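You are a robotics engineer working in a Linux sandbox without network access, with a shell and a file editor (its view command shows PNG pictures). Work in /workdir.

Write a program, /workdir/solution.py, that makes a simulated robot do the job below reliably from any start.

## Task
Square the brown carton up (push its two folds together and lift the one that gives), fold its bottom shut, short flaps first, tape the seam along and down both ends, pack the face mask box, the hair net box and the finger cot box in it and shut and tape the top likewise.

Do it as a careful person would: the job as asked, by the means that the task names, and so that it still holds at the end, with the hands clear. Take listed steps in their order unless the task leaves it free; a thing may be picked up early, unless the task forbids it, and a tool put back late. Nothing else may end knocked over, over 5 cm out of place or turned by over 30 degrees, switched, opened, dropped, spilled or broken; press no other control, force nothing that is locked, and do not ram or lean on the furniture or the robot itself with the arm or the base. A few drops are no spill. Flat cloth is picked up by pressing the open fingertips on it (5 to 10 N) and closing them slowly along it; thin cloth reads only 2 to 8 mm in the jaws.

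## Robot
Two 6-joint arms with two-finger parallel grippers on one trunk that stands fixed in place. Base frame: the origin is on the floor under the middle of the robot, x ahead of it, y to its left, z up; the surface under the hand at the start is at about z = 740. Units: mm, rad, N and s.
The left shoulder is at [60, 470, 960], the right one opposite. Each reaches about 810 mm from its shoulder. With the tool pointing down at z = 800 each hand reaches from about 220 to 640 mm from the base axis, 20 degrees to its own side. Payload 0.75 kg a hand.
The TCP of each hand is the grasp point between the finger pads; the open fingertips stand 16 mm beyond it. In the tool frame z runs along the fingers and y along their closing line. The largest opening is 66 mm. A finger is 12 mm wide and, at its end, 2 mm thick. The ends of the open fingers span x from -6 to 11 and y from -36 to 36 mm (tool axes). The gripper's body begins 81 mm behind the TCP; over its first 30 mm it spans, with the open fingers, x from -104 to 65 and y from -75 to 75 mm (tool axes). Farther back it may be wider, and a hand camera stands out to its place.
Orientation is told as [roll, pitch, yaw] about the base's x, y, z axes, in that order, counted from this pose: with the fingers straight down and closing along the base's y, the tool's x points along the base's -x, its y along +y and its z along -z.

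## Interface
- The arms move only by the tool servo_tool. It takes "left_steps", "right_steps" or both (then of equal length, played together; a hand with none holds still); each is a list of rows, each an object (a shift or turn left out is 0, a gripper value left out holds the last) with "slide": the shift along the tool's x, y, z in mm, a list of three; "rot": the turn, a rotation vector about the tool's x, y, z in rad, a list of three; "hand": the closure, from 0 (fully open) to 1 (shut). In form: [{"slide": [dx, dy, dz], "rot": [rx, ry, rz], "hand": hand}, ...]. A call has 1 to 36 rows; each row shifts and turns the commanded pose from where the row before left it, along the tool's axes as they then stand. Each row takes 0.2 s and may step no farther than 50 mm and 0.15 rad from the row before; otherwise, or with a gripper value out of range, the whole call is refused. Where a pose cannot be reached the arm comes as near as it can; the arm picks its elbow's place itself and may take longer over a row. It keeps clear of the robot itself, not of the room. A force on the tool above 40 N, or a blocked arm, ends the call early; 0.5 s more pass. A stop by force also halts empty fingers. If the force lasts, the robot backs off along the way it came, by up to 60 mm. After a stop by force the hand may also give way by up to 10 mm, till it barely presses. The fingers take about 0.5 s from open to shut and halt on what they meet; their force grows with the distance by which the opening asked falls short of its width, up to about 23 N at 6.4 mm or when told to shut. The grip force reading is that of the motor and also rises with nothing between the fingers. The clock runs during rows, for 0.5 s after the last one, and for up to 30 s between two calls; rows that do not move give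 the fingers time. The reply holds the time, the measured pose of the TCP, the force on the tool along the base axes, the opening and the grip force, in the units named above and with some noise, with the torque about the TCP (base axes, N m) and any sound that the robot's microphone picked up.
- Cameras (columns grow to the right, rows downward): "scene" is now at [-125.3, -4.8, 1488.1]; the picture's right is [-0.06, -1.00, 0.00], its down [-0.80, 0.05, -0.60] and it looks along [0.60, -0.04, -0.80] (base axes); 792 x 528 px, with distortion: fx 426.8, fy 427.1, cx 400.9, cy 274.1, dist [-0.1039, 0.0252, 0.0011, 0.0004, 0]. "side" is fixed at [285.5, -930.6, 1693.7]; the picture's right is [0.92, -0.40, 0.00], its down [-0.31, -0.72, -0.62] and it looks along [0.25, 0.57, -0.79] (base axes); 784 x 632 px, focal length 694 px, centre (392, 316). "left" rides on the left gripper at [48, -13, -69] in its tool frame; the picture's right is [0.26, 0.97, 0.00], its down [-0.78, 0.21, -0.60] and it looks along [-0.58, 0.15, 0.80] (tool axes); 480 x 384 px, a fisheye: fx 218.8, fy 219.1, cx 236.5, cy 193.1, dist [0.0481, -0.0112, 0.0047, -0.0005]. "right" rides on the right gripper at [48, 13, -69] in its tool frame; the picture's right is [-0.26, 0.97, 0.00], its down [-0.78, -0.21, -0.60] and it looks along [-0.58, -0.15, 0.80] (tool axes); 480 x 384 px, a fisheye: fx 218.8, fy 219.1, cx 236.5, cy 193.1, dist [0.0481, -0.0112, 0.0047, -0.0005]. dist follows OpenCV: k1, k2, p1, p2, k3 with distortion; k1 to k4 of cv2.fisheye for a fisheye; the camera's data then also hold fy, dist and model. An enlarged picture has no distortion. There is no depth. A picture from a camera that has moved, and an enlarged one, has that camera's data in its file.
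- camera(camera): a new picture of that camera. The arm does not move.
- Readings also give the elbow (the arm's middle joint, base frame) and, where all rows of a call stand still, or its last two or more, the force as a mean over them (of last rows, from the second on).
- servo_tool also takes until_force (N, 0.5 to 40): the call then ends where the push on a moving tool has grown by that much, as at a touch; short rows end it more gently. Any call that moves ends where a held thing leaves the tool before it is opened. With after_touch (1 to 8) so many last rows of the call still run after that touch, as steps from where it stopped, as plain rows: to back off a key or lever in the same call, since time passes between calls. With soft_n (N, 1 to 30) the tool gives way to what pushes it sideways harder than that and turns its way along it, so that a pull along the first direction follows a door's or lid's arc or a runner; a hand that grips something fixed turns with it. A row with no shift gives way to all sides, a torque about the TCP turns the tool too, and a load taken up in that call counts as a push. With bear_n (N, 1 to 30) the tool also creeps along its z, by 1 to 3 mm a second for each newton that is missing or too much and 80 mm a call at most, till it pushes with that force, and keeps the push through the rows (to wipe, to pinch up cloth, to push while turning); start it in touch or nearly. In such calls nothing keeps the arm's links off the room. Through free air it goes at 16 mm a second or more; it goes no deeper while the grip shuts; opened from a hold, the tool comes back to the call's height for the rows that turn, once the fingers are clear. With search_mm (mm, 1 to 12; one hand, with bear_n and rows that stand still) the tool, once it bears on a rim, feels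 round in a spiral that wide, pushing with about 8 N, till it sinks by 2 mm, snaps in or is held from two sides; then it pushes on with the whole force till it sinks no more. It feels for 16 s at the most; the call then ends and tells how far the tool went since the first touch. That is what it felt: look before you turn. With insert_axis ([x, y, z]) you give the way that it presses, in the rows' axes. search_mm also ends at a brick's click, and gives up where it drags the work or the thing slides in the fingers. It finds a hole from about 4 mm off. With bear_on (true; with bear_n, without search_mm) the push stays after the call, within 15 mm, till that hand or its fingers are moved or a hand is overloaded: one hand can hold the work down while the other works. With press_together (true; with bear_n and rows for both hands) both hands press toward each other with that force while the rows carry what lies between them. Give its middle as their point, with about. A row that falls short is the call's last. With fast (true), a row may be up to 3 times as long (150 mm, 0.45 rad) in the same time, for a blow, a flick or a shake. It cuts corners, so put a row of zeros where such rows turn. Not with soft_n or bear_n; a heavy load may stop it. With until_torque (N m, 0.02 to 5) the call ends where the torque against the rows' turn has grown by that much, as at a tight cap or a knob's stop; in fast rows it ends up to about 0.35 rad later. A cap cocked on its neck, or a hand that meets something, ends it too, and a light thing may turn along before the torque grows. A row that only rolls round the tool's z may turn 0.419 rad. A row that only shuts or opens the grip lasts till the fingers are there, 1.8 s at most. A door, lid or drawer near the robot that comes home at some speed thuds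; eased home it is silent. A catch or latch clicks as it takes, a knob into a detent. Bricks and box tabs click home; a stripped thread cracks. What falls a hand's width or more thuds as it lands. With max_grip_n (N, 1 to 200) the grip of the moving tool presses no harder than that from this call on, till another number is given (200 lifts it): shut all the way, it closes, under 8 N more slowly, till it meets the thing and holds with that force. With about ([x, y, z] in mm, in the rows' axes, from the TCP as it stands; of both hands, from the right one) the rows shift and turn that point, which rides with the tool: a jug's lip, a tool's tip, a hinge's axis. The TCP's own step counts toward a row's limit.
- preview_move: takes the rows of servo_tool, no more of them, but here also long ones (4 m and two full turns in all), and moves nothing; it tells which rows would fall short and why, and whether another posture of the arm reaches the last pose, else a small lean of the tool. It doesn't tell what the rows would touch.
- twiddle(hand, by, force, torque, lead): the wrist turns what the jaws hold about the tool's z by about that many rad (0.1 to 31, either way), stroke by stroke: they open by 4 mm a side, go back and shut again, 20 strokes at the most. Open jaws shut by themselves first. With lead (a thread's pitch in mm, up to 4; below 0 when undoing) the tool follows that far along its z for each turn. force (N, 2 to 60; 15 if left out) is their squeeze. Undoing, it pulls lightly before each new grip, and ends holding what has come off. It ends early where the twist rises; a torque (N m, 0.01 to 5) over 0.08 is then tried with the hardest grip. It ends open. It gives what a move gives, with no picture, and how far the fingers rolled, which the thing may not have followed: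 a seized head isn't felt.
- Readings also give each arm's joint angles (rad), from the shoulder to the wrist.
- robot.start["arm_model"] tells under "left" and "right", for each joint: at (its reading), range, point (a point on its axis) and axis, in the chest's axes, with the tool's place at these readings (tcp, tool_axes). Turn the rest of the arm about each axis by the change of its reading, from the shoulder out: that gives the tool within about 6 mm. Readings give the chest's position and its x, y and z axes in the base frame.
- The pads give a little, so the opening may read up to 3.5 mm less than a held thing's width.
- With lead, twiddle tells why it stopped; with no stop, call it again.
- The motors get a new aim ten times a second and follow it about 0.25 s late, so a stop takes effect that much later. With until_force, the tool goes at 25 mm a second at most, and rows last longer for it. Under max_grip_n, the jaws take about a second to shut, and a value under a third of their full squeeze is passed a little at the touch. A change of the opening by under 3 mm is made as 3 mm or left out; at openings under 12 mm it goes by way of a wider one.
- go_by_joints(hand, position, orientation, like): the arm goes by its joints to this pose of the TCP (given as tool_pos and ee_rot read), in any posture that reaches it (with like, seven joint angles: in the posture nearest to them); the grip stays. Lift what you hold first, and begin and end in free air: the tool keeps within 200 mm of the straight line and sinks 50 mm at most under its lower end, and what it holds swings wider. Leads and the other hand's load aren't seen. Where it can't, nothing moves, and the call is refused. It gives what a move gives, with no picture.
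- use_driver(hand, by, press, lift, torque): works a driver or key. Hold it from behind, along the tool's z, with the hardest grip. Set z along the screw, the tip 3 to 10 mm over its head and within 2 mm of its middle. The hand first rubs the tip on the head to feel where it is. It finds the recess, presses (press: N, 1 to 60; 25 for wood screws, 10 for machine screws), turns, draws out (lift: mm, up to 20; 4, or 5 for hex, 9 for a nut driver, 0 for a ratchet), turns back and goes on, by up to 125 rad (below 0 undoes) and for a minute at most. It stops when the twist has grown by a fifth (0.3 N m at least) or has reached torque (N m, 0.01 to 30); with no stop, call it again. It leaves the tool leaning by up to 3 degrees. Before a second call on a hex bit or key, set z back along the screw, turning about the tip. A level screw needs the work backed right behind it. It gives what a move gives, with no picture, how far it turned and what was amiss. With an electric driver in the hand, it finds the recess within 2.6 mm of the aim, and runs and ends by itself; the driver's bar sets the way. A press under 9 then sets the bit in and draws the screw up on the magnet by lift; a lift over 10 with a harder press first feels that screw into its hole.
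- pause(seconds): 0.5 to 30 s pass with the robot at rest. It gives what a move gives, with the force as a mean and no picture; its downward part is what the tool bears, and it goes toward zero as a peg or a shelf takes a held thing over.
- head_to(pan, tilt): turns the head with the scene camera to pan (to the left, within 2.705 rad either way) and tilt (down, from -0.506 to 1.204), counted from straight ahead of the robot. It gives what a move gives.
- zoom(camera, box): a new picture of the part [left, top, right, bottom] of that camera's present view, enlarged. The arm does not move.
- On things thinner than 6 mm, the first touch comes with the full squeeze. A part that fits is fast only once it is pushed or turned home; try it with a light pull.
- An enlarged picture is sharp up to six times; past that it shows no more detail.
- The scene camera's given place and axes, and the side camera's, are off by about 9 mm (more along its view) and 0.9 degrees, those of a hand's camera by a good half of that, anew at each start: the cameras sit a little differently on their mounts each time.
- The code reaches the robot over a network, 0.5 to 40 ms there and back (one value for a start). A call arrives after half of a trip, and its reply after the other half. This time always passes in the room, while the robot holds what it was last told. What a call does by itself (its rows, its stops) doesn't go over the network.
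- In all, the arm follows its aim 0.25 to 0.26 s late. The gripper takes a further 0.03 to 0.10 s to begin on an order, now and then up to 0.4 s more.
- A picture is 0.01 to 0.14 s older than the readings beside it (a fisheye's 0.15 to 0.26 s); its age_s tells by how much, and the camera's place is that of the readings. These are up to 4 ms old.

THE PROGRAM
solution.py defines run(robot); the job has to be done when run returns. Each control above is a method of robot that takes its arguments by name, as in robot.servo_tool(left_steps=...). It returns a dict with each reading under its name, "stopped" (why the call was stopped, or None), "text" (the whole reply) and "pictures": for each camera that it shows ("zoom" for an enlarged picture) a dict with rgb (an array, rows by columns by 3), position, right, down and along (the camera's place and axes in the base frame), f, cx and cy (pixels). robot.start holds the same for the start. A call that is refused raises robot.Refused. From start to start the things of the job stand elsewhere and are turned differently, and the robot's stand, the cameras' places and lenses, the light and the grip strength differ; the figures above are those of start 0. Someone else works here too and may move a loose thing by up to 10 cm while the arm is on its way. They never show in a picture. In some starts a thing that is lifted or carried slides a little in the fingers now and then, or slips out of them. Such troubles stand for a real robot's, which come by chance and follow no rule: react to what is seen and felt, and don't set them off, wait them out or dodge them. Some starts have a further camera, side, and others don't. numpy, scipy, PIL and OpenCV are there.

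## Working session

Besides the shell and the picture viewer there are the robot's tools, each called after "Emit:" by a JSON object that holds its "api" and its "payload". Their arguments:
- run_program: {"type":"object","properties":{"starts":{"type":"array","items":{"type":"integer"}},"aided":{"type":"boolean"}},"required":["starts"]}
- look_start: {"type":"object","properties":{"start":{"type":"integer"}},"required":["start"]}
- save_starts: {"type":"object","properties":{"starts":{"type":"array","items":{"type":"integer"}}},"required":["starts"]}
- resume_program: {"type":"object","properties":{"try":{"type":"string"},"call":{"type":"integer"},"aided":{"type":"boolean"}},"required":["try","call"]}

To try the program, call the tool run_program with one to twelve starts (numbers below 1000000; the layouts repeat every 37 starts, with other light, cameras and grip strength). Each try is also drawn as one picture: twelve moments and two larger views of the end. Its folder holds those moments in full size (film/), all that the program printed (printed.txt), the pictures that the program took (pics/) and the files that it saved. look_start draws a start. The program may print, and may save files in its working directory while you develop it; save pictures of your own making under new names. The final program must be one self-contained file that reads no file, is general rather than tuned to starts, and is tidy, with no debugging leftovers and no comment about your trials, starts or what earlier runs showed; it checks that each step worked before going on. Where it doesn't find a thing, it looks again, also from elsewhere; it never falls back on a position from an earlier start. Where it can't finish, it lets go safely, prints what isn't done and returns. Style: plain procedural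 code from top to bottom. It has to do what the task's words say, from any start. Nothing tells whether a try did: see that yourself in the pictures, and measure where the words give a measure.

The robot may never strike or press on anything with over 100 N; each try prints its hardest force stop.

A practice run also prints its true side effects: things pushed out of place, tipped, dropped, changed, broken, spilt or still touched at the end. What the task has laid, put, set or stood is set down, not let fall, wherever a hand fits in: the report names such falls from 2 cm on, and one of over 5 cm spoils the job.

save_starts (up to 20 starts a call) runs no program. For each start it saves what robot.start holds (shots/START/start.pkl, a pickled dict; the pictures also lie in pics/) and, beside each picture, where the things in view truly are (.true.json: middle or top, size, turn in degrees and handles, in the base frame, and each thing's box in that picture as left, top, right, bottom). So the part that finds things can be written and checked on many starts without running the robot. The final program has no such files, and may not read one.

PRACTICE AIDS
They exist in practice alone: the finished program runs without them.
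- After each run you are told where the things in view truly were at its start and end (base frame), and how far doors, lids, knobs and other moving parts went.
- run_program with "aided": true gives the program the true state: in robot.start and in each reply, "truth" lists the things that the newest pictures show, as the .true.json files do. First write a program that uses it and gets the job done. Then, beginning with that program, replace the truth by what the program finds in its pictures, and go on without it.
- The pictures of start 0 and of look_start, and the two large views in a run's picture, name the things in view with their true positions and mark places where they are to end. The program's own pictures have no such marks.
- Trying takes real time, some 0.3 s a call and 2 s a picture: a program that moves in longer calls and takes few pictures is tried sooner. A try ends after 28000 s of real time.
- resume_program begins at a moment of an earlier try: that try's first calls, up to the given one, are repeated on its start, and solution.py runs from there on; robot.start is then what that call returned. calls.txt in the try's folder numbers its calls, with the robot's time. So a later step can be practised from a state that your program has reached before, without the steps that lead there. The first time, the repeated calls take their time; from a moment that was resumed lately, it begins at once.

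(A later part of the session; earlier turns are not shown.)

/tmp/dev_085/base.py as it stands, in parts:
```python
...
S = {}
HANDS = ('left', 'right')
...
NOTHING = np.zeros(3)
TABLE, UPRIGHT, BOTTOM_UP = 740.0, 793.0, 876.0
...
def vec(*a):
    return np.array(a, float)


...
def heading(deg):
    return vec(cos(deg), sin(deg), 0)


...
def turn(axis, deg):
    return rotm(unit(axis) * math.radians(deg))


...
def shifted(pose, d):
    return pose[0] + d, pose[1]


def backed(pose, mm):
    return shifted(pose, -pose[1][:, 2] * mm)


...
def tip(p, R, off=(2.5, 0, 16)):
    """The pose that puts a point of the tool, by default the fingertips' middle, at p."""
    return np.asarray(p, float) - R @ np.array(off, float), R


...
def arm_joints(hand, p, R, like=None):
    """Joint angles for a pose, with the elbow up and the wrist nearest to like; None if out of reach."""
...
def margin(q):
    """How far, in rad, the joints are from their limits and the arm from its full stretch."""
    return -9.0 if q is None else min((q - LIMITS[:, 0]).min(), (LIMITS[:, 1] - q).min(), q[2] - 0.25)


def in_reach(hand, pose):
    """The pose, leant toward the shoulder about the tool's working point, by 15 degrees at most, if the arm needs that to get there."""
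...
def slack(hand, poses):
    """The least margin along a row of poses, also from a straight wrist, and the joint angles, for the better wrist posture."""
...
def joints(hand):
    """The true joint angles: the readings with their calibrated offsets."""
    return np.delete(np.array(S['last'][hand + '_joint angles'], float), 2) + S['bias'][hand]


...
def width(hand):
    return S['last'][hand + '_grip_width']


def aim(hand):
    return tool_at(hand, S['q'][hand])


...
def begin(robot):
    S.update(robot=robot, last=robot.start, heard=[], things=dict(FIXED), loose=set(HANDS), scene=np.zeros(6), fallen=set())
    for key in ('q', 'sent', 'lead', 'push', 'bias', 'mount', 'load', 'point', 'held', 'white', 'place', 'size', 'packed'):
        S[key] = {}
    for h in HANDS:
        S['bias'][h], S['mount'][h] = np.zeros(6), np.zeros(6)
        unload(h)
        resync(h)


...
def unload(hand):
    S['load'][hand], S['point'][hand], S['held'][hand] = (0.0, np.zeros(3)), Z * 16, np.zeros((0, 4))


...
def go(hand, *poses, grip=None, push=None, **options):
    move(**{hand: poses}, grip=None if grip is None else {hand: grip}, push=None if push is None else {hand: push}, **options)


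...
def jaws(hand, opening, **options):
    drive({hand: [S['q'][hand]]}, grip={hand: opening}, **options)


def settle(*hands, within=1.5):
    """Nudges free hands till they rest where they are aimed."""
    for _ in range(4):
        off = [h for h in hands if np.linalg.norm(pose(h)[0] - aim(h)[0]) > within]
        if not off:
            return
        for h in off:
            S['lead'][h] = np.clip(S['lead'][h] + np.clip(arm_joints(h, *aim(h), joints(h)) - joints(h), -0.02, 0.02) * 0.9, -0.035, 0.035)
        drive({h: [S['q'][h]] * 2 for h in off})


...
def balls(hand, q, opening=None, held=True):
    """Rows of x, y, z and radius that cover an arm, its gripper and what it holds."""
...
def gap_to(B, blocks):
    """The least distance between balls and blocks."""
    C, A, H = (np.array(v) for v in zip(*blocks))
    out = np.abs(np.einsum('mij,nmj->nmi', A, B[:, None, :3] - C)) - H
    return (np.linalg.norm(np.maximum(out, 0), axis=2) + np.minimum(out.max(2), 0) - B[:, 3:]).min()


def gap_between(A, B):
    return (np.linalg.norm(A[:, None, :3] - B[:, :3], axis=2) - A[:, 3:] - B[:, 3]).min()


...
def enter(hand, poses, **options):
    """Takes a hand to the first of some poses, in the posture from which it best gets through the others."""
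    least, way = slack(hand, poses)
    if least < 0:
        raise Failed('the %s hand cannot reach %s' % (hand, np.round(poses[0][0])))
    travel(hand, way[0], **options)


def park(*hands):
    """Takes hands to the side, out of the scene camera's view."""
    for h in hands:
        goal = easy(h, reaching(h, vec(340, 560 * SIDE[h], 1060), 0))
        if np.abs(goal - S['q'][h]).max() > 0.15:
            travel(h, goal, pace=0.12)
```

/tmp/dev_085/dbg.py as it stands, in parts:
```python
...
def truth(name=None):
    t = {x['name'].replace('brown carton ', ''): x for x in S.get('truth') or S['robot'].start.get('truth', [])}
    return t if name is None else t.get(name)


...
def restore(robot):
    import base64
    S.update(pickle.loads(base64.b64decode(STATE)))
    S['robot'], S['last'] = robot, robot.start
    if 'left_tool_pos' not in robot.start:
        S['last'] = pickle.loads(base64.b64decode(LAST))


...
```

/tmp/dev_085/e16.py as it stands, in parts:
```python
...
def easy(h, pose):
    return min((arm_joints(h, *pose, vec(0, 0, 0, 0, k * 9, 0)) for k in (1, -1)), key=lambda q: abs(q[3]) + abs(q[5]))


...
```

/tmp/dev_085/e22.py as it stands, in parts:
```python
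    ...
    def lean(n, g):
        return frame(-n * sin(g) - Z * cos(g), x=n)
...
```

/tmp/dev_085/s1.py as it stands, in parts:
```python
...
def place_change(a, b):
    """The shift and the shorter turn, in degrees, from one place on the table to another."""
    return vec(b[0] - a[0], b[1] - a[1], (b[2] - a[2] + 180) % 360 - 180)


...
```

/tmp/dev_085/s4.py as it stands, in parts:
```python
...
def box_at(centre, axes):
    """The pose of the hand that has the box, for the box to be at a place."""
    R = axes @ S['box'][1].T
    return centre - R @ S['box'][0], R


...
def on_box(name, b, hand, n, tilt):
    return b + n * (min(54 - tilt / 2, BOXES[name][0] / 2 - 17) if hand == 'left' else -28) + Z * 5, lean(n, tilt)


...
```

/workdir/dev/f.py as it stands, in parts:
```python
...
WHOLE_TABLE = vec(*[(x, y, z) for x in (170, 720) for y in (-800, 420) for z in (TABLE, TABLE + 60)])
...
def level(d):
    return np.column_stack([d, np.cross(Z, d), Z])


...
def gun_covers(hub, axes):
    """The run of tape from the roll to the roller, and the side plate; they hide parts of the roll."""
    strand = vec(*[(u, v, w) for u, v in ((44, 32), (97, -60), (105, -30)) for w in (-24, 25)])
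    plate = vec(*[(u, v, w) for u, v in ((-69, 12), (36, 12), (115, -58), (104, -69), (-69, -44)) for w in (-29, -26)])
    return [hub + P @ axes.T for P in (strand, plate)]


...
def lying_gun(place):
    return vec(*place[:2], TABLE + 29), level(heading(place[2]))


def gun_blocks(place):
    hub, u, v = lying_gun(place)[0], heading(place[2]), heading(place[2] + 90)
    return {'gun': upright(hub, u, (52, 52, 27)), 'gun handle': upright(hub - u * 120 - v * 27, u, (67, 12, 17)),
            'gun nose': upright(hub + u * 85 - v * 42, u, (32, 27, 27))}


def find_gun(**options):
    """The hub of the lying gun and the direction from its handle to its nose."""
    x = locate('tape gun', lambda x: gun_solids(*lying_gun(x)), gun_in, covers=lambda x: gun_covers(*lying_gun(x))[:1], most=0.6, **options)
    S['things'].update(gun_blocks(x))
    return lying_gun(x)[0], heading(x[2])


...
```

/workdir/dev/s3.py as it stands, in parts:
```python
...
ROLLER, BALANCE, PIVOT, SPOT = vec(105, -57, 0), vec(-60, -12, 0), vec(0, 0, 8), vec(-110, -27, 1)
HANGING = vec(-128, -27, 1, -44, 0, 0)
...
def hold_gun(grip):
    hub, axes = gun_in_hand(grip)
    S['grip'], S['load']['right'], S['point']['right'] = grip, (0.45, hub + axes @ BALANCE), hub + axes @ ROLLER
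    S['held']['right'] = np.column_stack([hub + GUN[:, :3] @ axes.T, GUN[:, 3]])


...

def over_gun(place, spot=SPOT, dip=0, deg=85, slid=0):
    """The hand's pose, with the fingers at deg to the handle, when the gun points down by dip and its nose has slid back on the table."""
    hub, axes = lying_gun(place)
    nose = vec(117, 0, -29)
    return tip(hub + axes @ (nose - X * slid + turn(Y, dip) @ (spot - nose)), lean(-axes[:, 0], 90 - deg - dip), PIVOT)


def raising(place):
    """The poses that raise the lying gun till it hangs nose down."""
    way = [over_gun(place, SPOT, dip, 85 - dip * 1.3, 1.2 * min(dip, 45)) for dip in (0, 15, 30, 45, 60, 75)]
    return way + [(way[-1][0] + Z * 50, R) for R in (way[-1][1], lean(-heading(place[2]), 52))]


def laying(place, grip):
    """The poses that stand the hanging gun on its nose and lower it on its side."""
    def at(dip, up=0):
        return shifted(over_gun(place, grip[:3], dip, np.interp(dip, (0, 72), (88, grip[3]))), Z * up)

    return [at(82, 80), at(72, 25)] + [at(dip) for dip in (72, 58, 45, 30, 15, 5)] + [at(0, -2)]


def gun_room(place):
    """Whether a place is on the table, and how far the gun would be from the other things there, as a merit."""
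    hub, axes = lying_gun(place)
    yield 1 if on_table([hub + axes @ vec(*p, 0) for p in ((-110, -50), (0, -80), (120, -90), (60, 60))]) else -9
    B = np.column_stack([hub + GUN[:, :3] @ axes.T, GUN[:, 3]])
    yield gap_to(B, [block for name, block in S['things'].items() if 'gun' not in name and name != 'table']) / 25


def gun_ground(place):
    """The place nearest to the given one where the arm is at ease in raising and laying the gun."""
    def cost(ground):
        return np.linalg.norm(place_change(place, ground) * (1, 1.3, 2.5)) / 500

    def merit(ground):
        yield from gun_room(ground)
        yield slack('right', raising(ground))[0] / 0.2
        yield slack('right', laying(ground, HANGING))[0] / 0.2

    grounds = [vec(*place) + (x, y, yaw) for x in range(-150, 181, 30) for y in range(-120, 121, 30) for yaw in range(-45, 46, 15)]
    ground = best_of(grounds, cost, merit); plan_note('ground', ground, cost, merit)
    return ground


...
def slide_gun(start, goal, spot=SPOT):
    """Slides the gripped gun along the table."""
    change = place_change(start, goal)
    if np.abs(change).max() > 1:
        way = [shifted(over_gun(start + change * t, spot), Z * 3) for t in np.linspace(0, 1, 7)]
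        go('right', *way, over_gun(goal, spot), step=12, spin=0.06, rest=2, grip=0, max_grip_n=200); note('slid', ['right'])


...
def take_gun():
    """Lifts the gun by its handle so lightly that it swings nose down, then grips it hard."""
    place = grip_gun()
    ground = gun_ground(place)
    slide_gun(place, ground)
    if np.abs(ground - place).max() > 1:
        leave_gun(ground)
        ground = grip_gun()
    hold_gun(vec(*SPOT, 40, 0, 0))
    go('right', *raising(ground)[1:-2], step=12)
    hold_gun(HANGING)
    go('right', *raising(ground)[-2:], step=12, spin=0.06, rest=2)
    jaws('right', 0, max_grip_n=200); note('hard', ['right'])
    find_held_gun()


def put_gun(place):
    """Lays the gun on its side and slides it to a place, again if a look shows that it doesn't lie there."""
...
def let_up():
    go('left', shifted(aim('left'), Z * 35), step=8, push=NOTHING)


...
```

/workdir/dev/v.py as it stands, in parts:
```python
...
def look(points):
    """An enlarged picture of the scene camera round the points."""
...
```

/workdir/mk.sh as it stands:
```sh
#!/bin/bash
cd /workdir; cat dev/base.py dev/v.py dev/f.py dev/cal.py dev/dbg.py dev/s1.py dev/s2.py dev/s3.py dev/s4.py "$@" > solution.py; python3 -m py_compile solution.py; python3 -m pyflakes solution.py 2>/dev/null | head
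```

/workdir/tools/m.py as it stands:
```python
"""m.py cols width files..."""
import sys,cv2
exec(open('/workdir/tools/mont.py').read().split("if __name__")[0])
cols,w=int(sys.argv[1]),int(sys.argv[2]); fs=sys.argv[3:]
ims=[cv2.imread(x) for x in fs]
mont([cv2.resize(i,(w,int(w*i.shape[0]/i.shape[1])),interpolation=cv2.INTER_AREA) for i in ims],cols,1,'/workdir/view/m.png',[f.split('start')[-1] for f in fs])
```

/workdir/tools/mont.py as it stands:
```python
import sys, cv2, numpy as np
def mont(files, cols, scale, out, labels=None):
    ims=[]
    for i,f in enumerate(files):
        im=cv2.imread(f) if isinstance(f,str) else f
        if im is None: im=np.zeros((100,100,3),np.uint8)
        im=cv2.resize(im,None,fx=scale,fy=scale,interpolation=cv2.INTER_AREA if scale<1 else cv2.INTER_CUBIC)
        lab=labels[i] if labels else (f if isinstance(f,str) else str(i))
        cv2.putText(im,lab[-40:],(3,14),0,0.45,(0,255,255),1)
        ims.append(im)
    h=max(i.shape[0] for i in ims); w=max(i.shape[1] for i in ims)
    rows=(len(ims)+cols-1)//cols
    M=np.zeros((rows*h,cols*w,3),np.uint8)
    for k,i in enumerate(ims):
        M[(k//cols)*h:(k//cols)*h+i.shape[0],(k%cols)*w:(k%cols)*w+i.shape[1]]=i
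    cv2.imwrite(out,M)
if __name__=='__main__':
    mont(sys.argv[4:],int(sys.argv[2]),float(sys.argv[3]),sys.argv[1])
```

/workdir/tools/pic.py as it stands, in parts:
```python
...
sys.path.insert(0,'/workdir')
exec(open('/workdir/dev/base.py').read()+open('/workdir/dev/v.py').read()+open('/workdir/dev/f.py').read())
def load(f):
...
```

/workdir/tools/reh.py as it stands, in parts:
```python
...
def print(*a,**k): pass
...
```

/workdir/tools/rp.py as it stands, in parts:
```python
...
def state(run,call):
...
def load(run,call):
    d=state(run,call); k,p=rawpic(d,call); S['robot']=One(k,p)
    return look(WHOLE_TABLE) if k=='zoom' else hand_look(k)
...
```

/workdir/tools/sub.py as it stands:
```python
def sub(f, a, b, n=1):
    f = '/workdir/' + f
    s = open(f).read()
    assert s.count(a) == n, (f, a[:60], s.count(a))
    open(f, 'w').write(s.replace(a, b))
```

```bash
cd /workdir; cat > /tmp/g.py <<'E'
exec(open('/workdir/tools/rp.py').read())
state('085_start21',394)
name='face mask'
for x in (280,310,340,390):
  for y in (10,40):
    for yaw in (90,75,105):
        centre, axes = vec(x, y, 960), turn(X, 18) @ level(heading(yaw))
        out=[]
        for tilt in (52,45,35):
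            p,R=on_box(name,NOTHING,'left',X,tilt); S['box']=R.T@(-p),R.T
            P=box_at(centre,axes); q=easy('left',P)
            R_=[(centre + axes @ vec(-72, 0, 88), axes @ turn(Y, -30) @ lean(X, 0))]+[(centre + axes @ vec(-27 - back, 0, 6 + back * 0.65), axes @ lean(X, 0)) for back in (40,0)]
            sl,way=slack('right',R_)
            out.append('L%.2f R%.2f g%.0f arms%.0f'%(slack('left',[P,backed(P,110)])[0],sl,gap_to(balls('left',q)[:-2],[S['things']['carton']]),gap_between(balls('left',q,52,False),balls('right',way[-1],66,False))))
        print(x,y,yaw,' | '.join(out))
E
python3 /tmp/g.py
```

```text
280 10 90 L0.76 R0.49 g26 arms28 | L0.89 R0.49 g30 arms19 | L0.80 R0.49 g37 arms-2
280 10 75 L0.91 R0.21 g28 arms28 | L0.80 R0.21 g31 arms19 | L0.62 R0.21 g38 arms-2
280 10 105 L0.58 R0.77 g27 arms28 | L0.76 R0.77 g30 arms19 | L0.89 R0.77 g38 arms-2
280 40 90 L0.76 R0.45 g53 arms28 | L0.88 R0.45 g57 arms19 | L0.81 R0.45 g65 arms-2
280 40 75 L0.89 R0.17 g55 arms28 | L0.80 R0.17 g58 arms19 | L0.65 R0.17 g66 arms-2
280 40 105 L0.56 R0.72 g53 arms28 | L0.73 R0.72 g57 arms19 | L0.91 R0.72 g66 arms-2
310 10 90 L0.81 R0.55 g16 arms28 | L0.93 R0.55 g19 arms19 | L0.76 R0.55 g26 arms-2
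310 10 75 L0.86 R0.27 g18 arms28 | L0.75 R0.27 g20 arms19 | L0.57 R0.27 g27 arms-2
310 10 105 L0.61 R0.81 g16 arms28 | L0.78 R0.81 g19 arms19 | L0.88 R0.81 g27 arms-2
310 40 90 L0.80 R0.50 g42 arms28 | L0.92 R0.50 g45 arms19 | L0.78 R0.50 g53 arms-2
310 40 75 L0.84 R0.23 g44 arms28 | L0.76 R0.23 g47 arms19 | L0.60 R0.23 g54 arms-2
310 40 105 L0.59 R0.72 g42 arms28 | L0.75 R0.72 g46 arms19 | L0.90 R0.72 g54 arms-2
340 10 90 L0.86 R0.60 g6 arms28 | L0.90 R0.60 g8 arms19 | L0.72 R0.60 g14 arms-2
340 10 75 L0.80 R0.32 g7 arms28 | L0.70 R0.32 g9 arms19 | L0.50 R0.32 g15 arms-2
340 10 105 L0.64 R0.75 g6 arms28 | L0.81 R0.75 g8 arms19 | L0.86 R0.75 g15 arms-2
340 40 90 L0.85 R0.55 g31 arms28 | L0.96 R0.55 g34 arms19 | L0.75 R0.55 g42 arms-2
340 40 75 L0.79 R0.27 g33 arms28 | L0.71 R0.27 g36 arms19 | L0.54 R0.27 g42 arms-2
340 40 105 L0.62 R0.65 g31 arms28 | L0.78 R0.65 g34 arms19 | L0.89 R0.65 g42 arms-2
390 10 90 L0.82 R0.65 g-8 arms28 | L0.79 R0.65 g-9 arms19 | L0.63 R0.65 g-4 arms-2
390 10 75 L0.68 R0.39 g-7 arms28 | L0.57 R0.39 g-8 arms19 | L0.25 R0.39 g-4 arms-2
390 10 105 L0.71 R0.62 g-5 arms28 | L0.87 R0.62 g-6 arms19 | L0.80 R0.62 g-1 arms-2
390 40 90 L0.89 R0.54 g15 arms28 | L0.86 R0.54 g18 arms19 | L0.67 R0.54 g26 arms-2
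390 40 75 L0.70 R0.34 g15 arms28 | L0.60 R0.34 g17 arms19 | L0.40 R0.34 g25 arms-2
390 40 105 L0.69 R0.52 g18 arms28 | L0.84 R0.52 g21 arms19 | L0.84 R0.52 g29 arms-2
```

```bash
cd /workdir; cat > /tmp/g.py <<'E'
import pickle,glob,numpy as np
W={'empty':[],'pinch':[]}
for d in sorted(glob.glob('runs/08[0245]_start*')):
    try: L=pickle.load(open(d+'/log.pkl','rb'))
    except Exception: continue
    last={}; tcp=None; seen=set()
    for i,l in enumerate(L):
        r=l[0]
        if 'left_tool_pos' in r:
            prev,tcp=tcp,np.array([r['left_tool_pos'],r['right_tool_pos']])
            for h in ('left','right'):
                w,f=r[h+'_grip_width'],r[h+'_grasp_force']
                if w<6: W['empty' if w<1.2 else 'pinch'].append(w)
        for t in r.get('truth',[]):
            n=t['name']
            if 'centre' not in t or ('carton' in n and 'front wall' not in n): continue
            c=np.array(t['centre'])
            if n in last and np.linalg.norm(c-last[n][0])>20 and prev is not None:
                dd=min(np.linalg.norm(x-y,axis=1).min() for x in (tcp,prev) for y in (c,last[n][0]))
                if dd>(75 if 'box' in n else 150) and abs(c[2]-last[n][0][2])<3 and c[2]<800 and n not in seen:
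                    seen.add(n); print(d[5:],last[n][1],i+1,n[-18:],last[n][0].round(),(c-last[n][0]).round(),'hand %.0f'%dd)
            last[n]=c,i+1
for k,v in W.items(): print(k,np.percentile(v,[0,1,10,50,90,99,100]))
E
python3 /tmp/g.py
```

```text
084_start11 806 807 face mask box [238. -88. 795.] [139.  57.   0.] hand 155
084_start11 806 807 hair net box [ 254. -191.  768.] [82. 64.  0.] hand 194
084_start11 806 807 finger cot box [ 291. -191.  766.] [77. 44.  0.] hand 210
084_start12 362 363 face mask box [462.  65. 765.] [37. 34.  0.] hand 260
084_start12 362 363 hair net box [544.  95. 763.] [ 7. 29.  0.] hand 311
084_start21 331 332 face mask box [477. 184. 765.] [42. 16.  0.] hand 348
084_start21 331 332 hair net box [564. 178. 763.] [20. 14.  0.] hand 373
084_start3 357 358 finger cot box [465. 241. 761.] [ 6. 36.  0.] hand 387
empty [0.  0.  0.  0.  0.  0.2 0.6]
pinch [2.2 2.3 2.3 2.5 2.9 4.1 5.5]
```

```bash
cd /workdir; cat > /tmp/p.py <<'E'
exec(open('/workdir/tools/sub.py').read())
sub('dev/base.py', "scene=np.zeros(6), fallen=set())", "scene=np.zeros(6), fallen=set(), side=1)")
sub('dev/base.py', '''def settle(*hands, within=1.5):''', '''def withdraw(*hands):
    """Opens empty hands where they are near something, backs them off and parks them."""
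    for h in hands:
        if gap_to(balls(h, joints(h))[:-10], list(S['things'].values())) < 25:
            go(h, aim(h), grip=min(66, width(h) + 25), rest=2, push=NOTHING)
            ways = [backed(aim(h), 60), shifted(backed(aim(h), 30), Z * 50), shifted(aim(h), Z * 50)]
            go(h, max(ways, key=lambda to: min(0.05, margin(arm_joints(h, *in_reach(h, to), S['q'][h])))), step=12)
    park(*hands)


def settle(*hands, within=1.5):''')
s = open('/workdir/dev/base.py').read()
i, j = s.index('def withdraw('), s.index('def settle(')
open('/workdir/dev/base.py', 'w').write(s[:i] + s[j:].rstrip('\n') + '\n\n\n' + s[i:j].rstrip('\n') + '\n')
sub('dev/f.py', '''    return vec(*place[:2], TABLE + 29), level(heading(place[2]))
''', '''    """The hub and the axes of the gun, lying on its side plate or, after a fall, on its roll and pointing the other way."""
    return vec(*place[:2], TABLE + 27 + 2 * S['side']), level(heading(place[2])) * (S['side'], 1, S['side'])
''')
sub('dev/f.py', '''    hub, u, v = lying_gun(place)[0], heading(place[2]), heading(place[2] + 90)
''', '''    hub, u, v = lying_gun(place)[0], heading(place[2]) * S['side'], heading(place[2] + 90)
''')
sub('dev/f.py', "covers=lambda x: gun_covers(*lying_gun(x))[:1]", "covers=lambda x: gun_covers(*lying_gun(x))[:1 + (S['side'] < 0)]")
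sub('dev/s3.py', '''def over_gun(place, spot=SPOT, dip=0, deg=85, slid=0):
    """The hand's pose, with the fingers at deg to the handle, when the gun points down by dip and its nose has slid back on the table."""
    hub, axes = lying_gun(place)
    nose = vec(117, 0, -29)
    return tip(hub + axes @ (nose - X * slid + turn(Y, dip) @ (spot - nose)), lean(-axes[:, 0], 90 - deg - dip), PIVOT)
''', '''def over_gun(place, spot=SPOT, dip=0, tilt=5, slid=0):
    """The hand's pose, leaning back by tilt, when the gun points down by dip and its nose has slid back on the table."""
    hub, axes = lying_gun(place)
    nose = vec(117, 0, (TABLE - hub[2]) * S['side'])
    return tip(hub + axes @ (nose - X * slid + turn(Y, dip * S['side']) @ (spot - nose)), lean(-heading(place[2]), tilt), PIVOT)
''')
sub('dev/s3.py', "dip, 85 - dip * 1.3, 1.2", "dip, 5 + dip * 0.3, 1.2")
sub('dev/s3.py', "lean(-heading(place[2]), 52))]", "lean(-heading(place[2]), 45 + 7 * S['side']))]")
sub('dev/s3.py', "dip, np.interp(dip, (0, 72), (88, grip[3])))", "dip, 90 - dip - np.interp(dip, (0, 72), (88, grip[3])))")
sub('dev/s3.py', '''def gun_ground(place):
    """The place nearest to the given one where the arm is at ease in raising and laying the gun."""
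    def cost(ground):
        return np.linalg.norm(place_change(place, ground) * (1, 1.3, 2.5)) / 500

    def merit(ground):
        yield from gun_room(ground)
        yield slack('right', raising(ground))[0] / 0.2
        yield slack('right', laying(ground, HANGING))[0] / 0.2

    grounds = [vec(*place) + (x, y, yaw) for x in range(-150, 181, 30) for y in range(-120, 121, 30) for yaw in range(-45, 46, 15)]
''', '''def gun_ground(place, poses):
    """The nearest place to which the gun can slide from the given one, and where the arm is at ease in poses(ground)."""
    def cost(ground):
        return np.linalg.norm(place_change(place, ground) * (1, 1.3, 2.5)) / 600

    def merit(ground):
        yield from gun_room(ground)
        yield slack('right', poses(ground))[0] / 0.2
        yield 1 + min(0, slack('right', [over_gun(x) for x in np.linspace(place, ground, 7)])[0]) * 50
        yield 1 + min(min(gun_room(x)) for x in np.linspace(place, ground, 7)) - min(0, *gun_room(place))

    grounds = [vec(*place) + (x, y, yaw) for x in range(-150, 181, 30) for y in range(-180, 121, 30) for yaw in range(-165, 166, 15)]
''')
sub('dev/s3.py', "    ground = gun_ground(place)\n    slide_gun(place, ground)", "    ground = gun_ground(place, raising)\n    slide_gun(place, ground)")
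sub('dev/s3.py', "    ground = gun_ground(place)\n    enter(", "    ground = gun_ground(place, lambda ground: laying(ground, S['grip']))\n    enter(")
sub('dev/s3.py', '''    hold_gun(vec(*SPOT, 40, 0, 0))
    go('right', *raising(ground)[1:-2], step=12)
    hold_gun(HANGING)
    go('right', *raising(ground)[-2:], step=12, spin=0.06, rest=2)
''', '''    way = raising(ground)
    hold_gun(vec(*SPOT, 40 * S['side'], 0, 0))
    go('right', *way[1:-2], step=12)
    hold_gun(HANGING)
    S['side'] = 1
    go('right', *way[-2:], step=12, spin=0.06, rest=2)
''')
E
python3 /tmp/p.py && cat > dev/e31.py <<'E'

def test(robot):
    restore(robot)
    S['side'] = 1
    for h in HANDS: S['white'].setdefault(h, S['white']['scene'])
    go('right', shifted(aim('right'), Z * 70 + heading(-65) * 60), step=12, push=NOTHING)
    let_up(); park('left')
    S['side'] = -1
    place = vec(470, -560, 30)
    way = [shifted(over_gun(place, S['grip'][:3], 50, 4), Z * up) for up in (90, 12)]
    enter('right', way, pace=0.06)
    go('right', way[1], step=10, rest=2)
    jaws('right', 66); unload('right')
    go('right', shifted(aim('right'), Z * 80)); park('right')
    print(truth('red tape gun'))
    S['place']['tape gun'] = place
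    look(WHOLE_TABLE)
    find_gun(free=['right'])
    print(S['place']['tape gun'])
    take_gun()
    put_gun(S['home'])
E
python3 tools/res.py 085_start19 369 dev/e31.py 2>&1 | tail -8 | cut -c1-200
```

```text
dry ok 25 calls 53 s
085_start19 369
```

Emit:
{"api": "resume_program", "payload": {"try": "085_start19", "call": 369, "aided": true}}

```text
start 19: the program ran to its end; ended at 723 s after 26 calls; force stops 0; side effects: none; picture: runs/086_start19/film.png
truly, at the start (base frame, mm): face mask box middle [640.0, 147.0, 765.0], turned -57.0 degrees; brown carton inside top [446.0, -188.0, 828.0], turned -99.0 degrees; hair net box middle [566.0, 99.0, 763.0], turned -57.0 degrees; finger cot box middle [494.0, 53.0, 761.0], turned -57.0 degrees; brown carton back bottom flap middle [369.0, -348.0, 752.0], turned to 0.0 degrees (shut 90.0, open 0.0); brown carton front bottom flap middle [397.0, -180.0, 742.0], turned to 0.0 degrees (shut 90.0, open 0.0); brown carton left bottom flap middle [407.0, -146.0, 749.0], turned to 0.0 degrees (shut 90.0, open 0.0); brown carton right bottom flap middle [367.0, -383.0, 745.0], turned to -0.0 degrees (shut 90.0, open 0.0); brown carton back wall middle [462.0, -363.0, 752.0], turned to 178.0 degrees (shut 90.0, open 0.0); brown carton left wall middle [495.0, -161.0, 749.0], turned to 2.0 degrees (shut 90.0, open 0.0); brown carton right wall middle [456.0, -398.0, 745.0], turned to 2.0 degrees (shut 90.0, open 0.0); order tray middle [566.0, 99.0, 745.0], turned -57.0 degrees; brown carton back top flap middle [554.0, -379.0, 752.0], turned to 0.0 degrees (shut 90.0, open 0.0); brown carton front top flap middle [582.0, -211.0, 742.0], turned to 0.0 degrees (shut 90.0, open 0.0); brown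 carton left top flap middle [584.0, -176.0, 749.0], turned to 0.0 degrees (shut 90.0, open 0.0); brown carton right top flap middle [545.0, -413.0, 745.0], turned to -0.0 degrees (shut 90.0, open 0.0)
truly, at the end (base frame, mm): brown carton middle [258.0, -211.0, 873.0], turned -72.0 degrees; face mask box middle [640.0, 147.0, 765.0], turned -57.0 degrees; brown carton inside top [339.0, -184.0, 921.0], turned -72.0 degrees; hair net box middle [566.0, 99.0, 763.0], turned -57.0 degrees; finger cot box middle [494.0, 53.0, 761.0], turned -57.0 degrees; brown carton back bottom flap middle [382.0, -177.0, 929.0], turned to 90.1 degrees (shut 90.0, open 0.0); brown carton right bottom flap middle [365.0, -261.0, 925.0], turned to 89.8 degrees (shut 90.0, open 0.0); brown carton back wall middle [426.0, -164.0, 880.0], turned to 92.3 degrees (shut 90.0, open 0.0); brown carton right wall middle [379.0, -304.0, 880.0], turned to 87.7 degrees (shut 90.0, open 0.0); brown carton front bottom flap middle [297.0, -197.0, 925.0], turned to 90.1 degrees (shut 90.0, open 0.0); brown carton left bottom flap middle [315.0, -112.0, 921.0], turned to 89.8 degrees (shut 90.0, open 0.0); brown carton back top flap middle [429.0, -166.0, 786.0], turned to 1.5 degrees (shut 90.0, open 0.0); brown carton right top flap middle [383.0, -305.0, 790.0], turned to -0.0 degrees (shut 90.0, open 0.0); brown carton left wall middle [305.0, -72.0, 873.0], turned to 87.7 degrees (shut 90.0, open 0.0); brown carton front top flap middle [264.0, -212.0, 779.0], turned to 1.5 degrees (shut 90.0, open 0.0); brown carton left top flap middle [310.0, -74.0, 783.0], turned to 0.9 degrees (shut 90.0, open 0.0)
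truly, parts that move: brown carton back bottom flap turns from 90 (shut) to 0 (open) degrees: 0 at the start, -1.1 to 90.3 on the way, 90.1 at the end; brown carton front bottom flap turns from 90 (shut) to 0 (open) degrees: 0 at the start, -1.3 to 90.3 on the way, 90.1 at the end; brown carton left bottom flap turns from 90 (shut) to 0 (open) degrees: 0 at the start, 0 to 99.7 on the way, 89.8 at the end; brown carton right bottom flap turns from 90 (shut) to 0 (open) degrees: -0 at the start, -0 to 118 on the way, 89.8 at the end; brown carton back wall turns from 90 (shut) to 0 (open) degrees: 178 at the start, 63.3 to 178 on the way, 92.3 at the end; brown carton left wall turns from 90 (shut) to 0 (open) degrees: 2 at the start, 2 to 116.7 on the way, 87.7 at the end; brown carton right wall turns from 90 (shut) to 0 (open) degrees: 2 at the start, 2 to 116.7 on the way, 87.7 at the end; brown carton back top flap turns from 90 (shut) to 0 (open) degrees: 0 at the start, 0 to 2.6 on the way, 1.5 at the end
{'name': 'red tape gun', 'centre': [533.0, -529.0, 789.0], 'size': [307.0, 125.0, 58.0], 'yaw': -165.0, 'tilt': 90, 'foot_top_z': [676.0, 903.0], 'handles': [[623.0, -505.0, 772.0]]}
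[ 494.58632536 -502.3185298    18.31711236]
FAILED 395 the tape gun cannot be seen
```

```bash
cd /workdir; cut -c1-160 runs/086_start19/notes.txt; ls runs/086_start19/ov*; python3 tools/m.py 3 620 runs/086_start19/ov*
```

```text
[snap]
380 SEEN tape gun [503 -565 37] bad0.63 d1.6 err[-51. -64.]
384 SEEN tape gun wide [202 -674 96] bad0.86 d19.9 err[-318. -178.]
386 SEEN tape gun right [495 -502 18] bad0.48 d2.6 err[-67. 7.]
388 SEEN tape gun [506 -565 38] bad0.67 d1.6 err[-48. -65.]
393 SEEN tape gun wide [207 -667 98] bad0.85 d19.8 err[-311. -169.]
395 SEEN tape gun right [205 -354 105] bad0.80 d5.3
FAILED the tape gun cannot be seen
runs/086_start19/ov_380_tape.jpg
runs/086_start19/ov_384_tape.jpg
runs/086_start19/ov_386_tape.jpg
runs/086_start19/ov_388_tape.jpg
runs/086_start19/ov_393_tape.jpg
runs/086_start19/ov_395_tape.jpg
```

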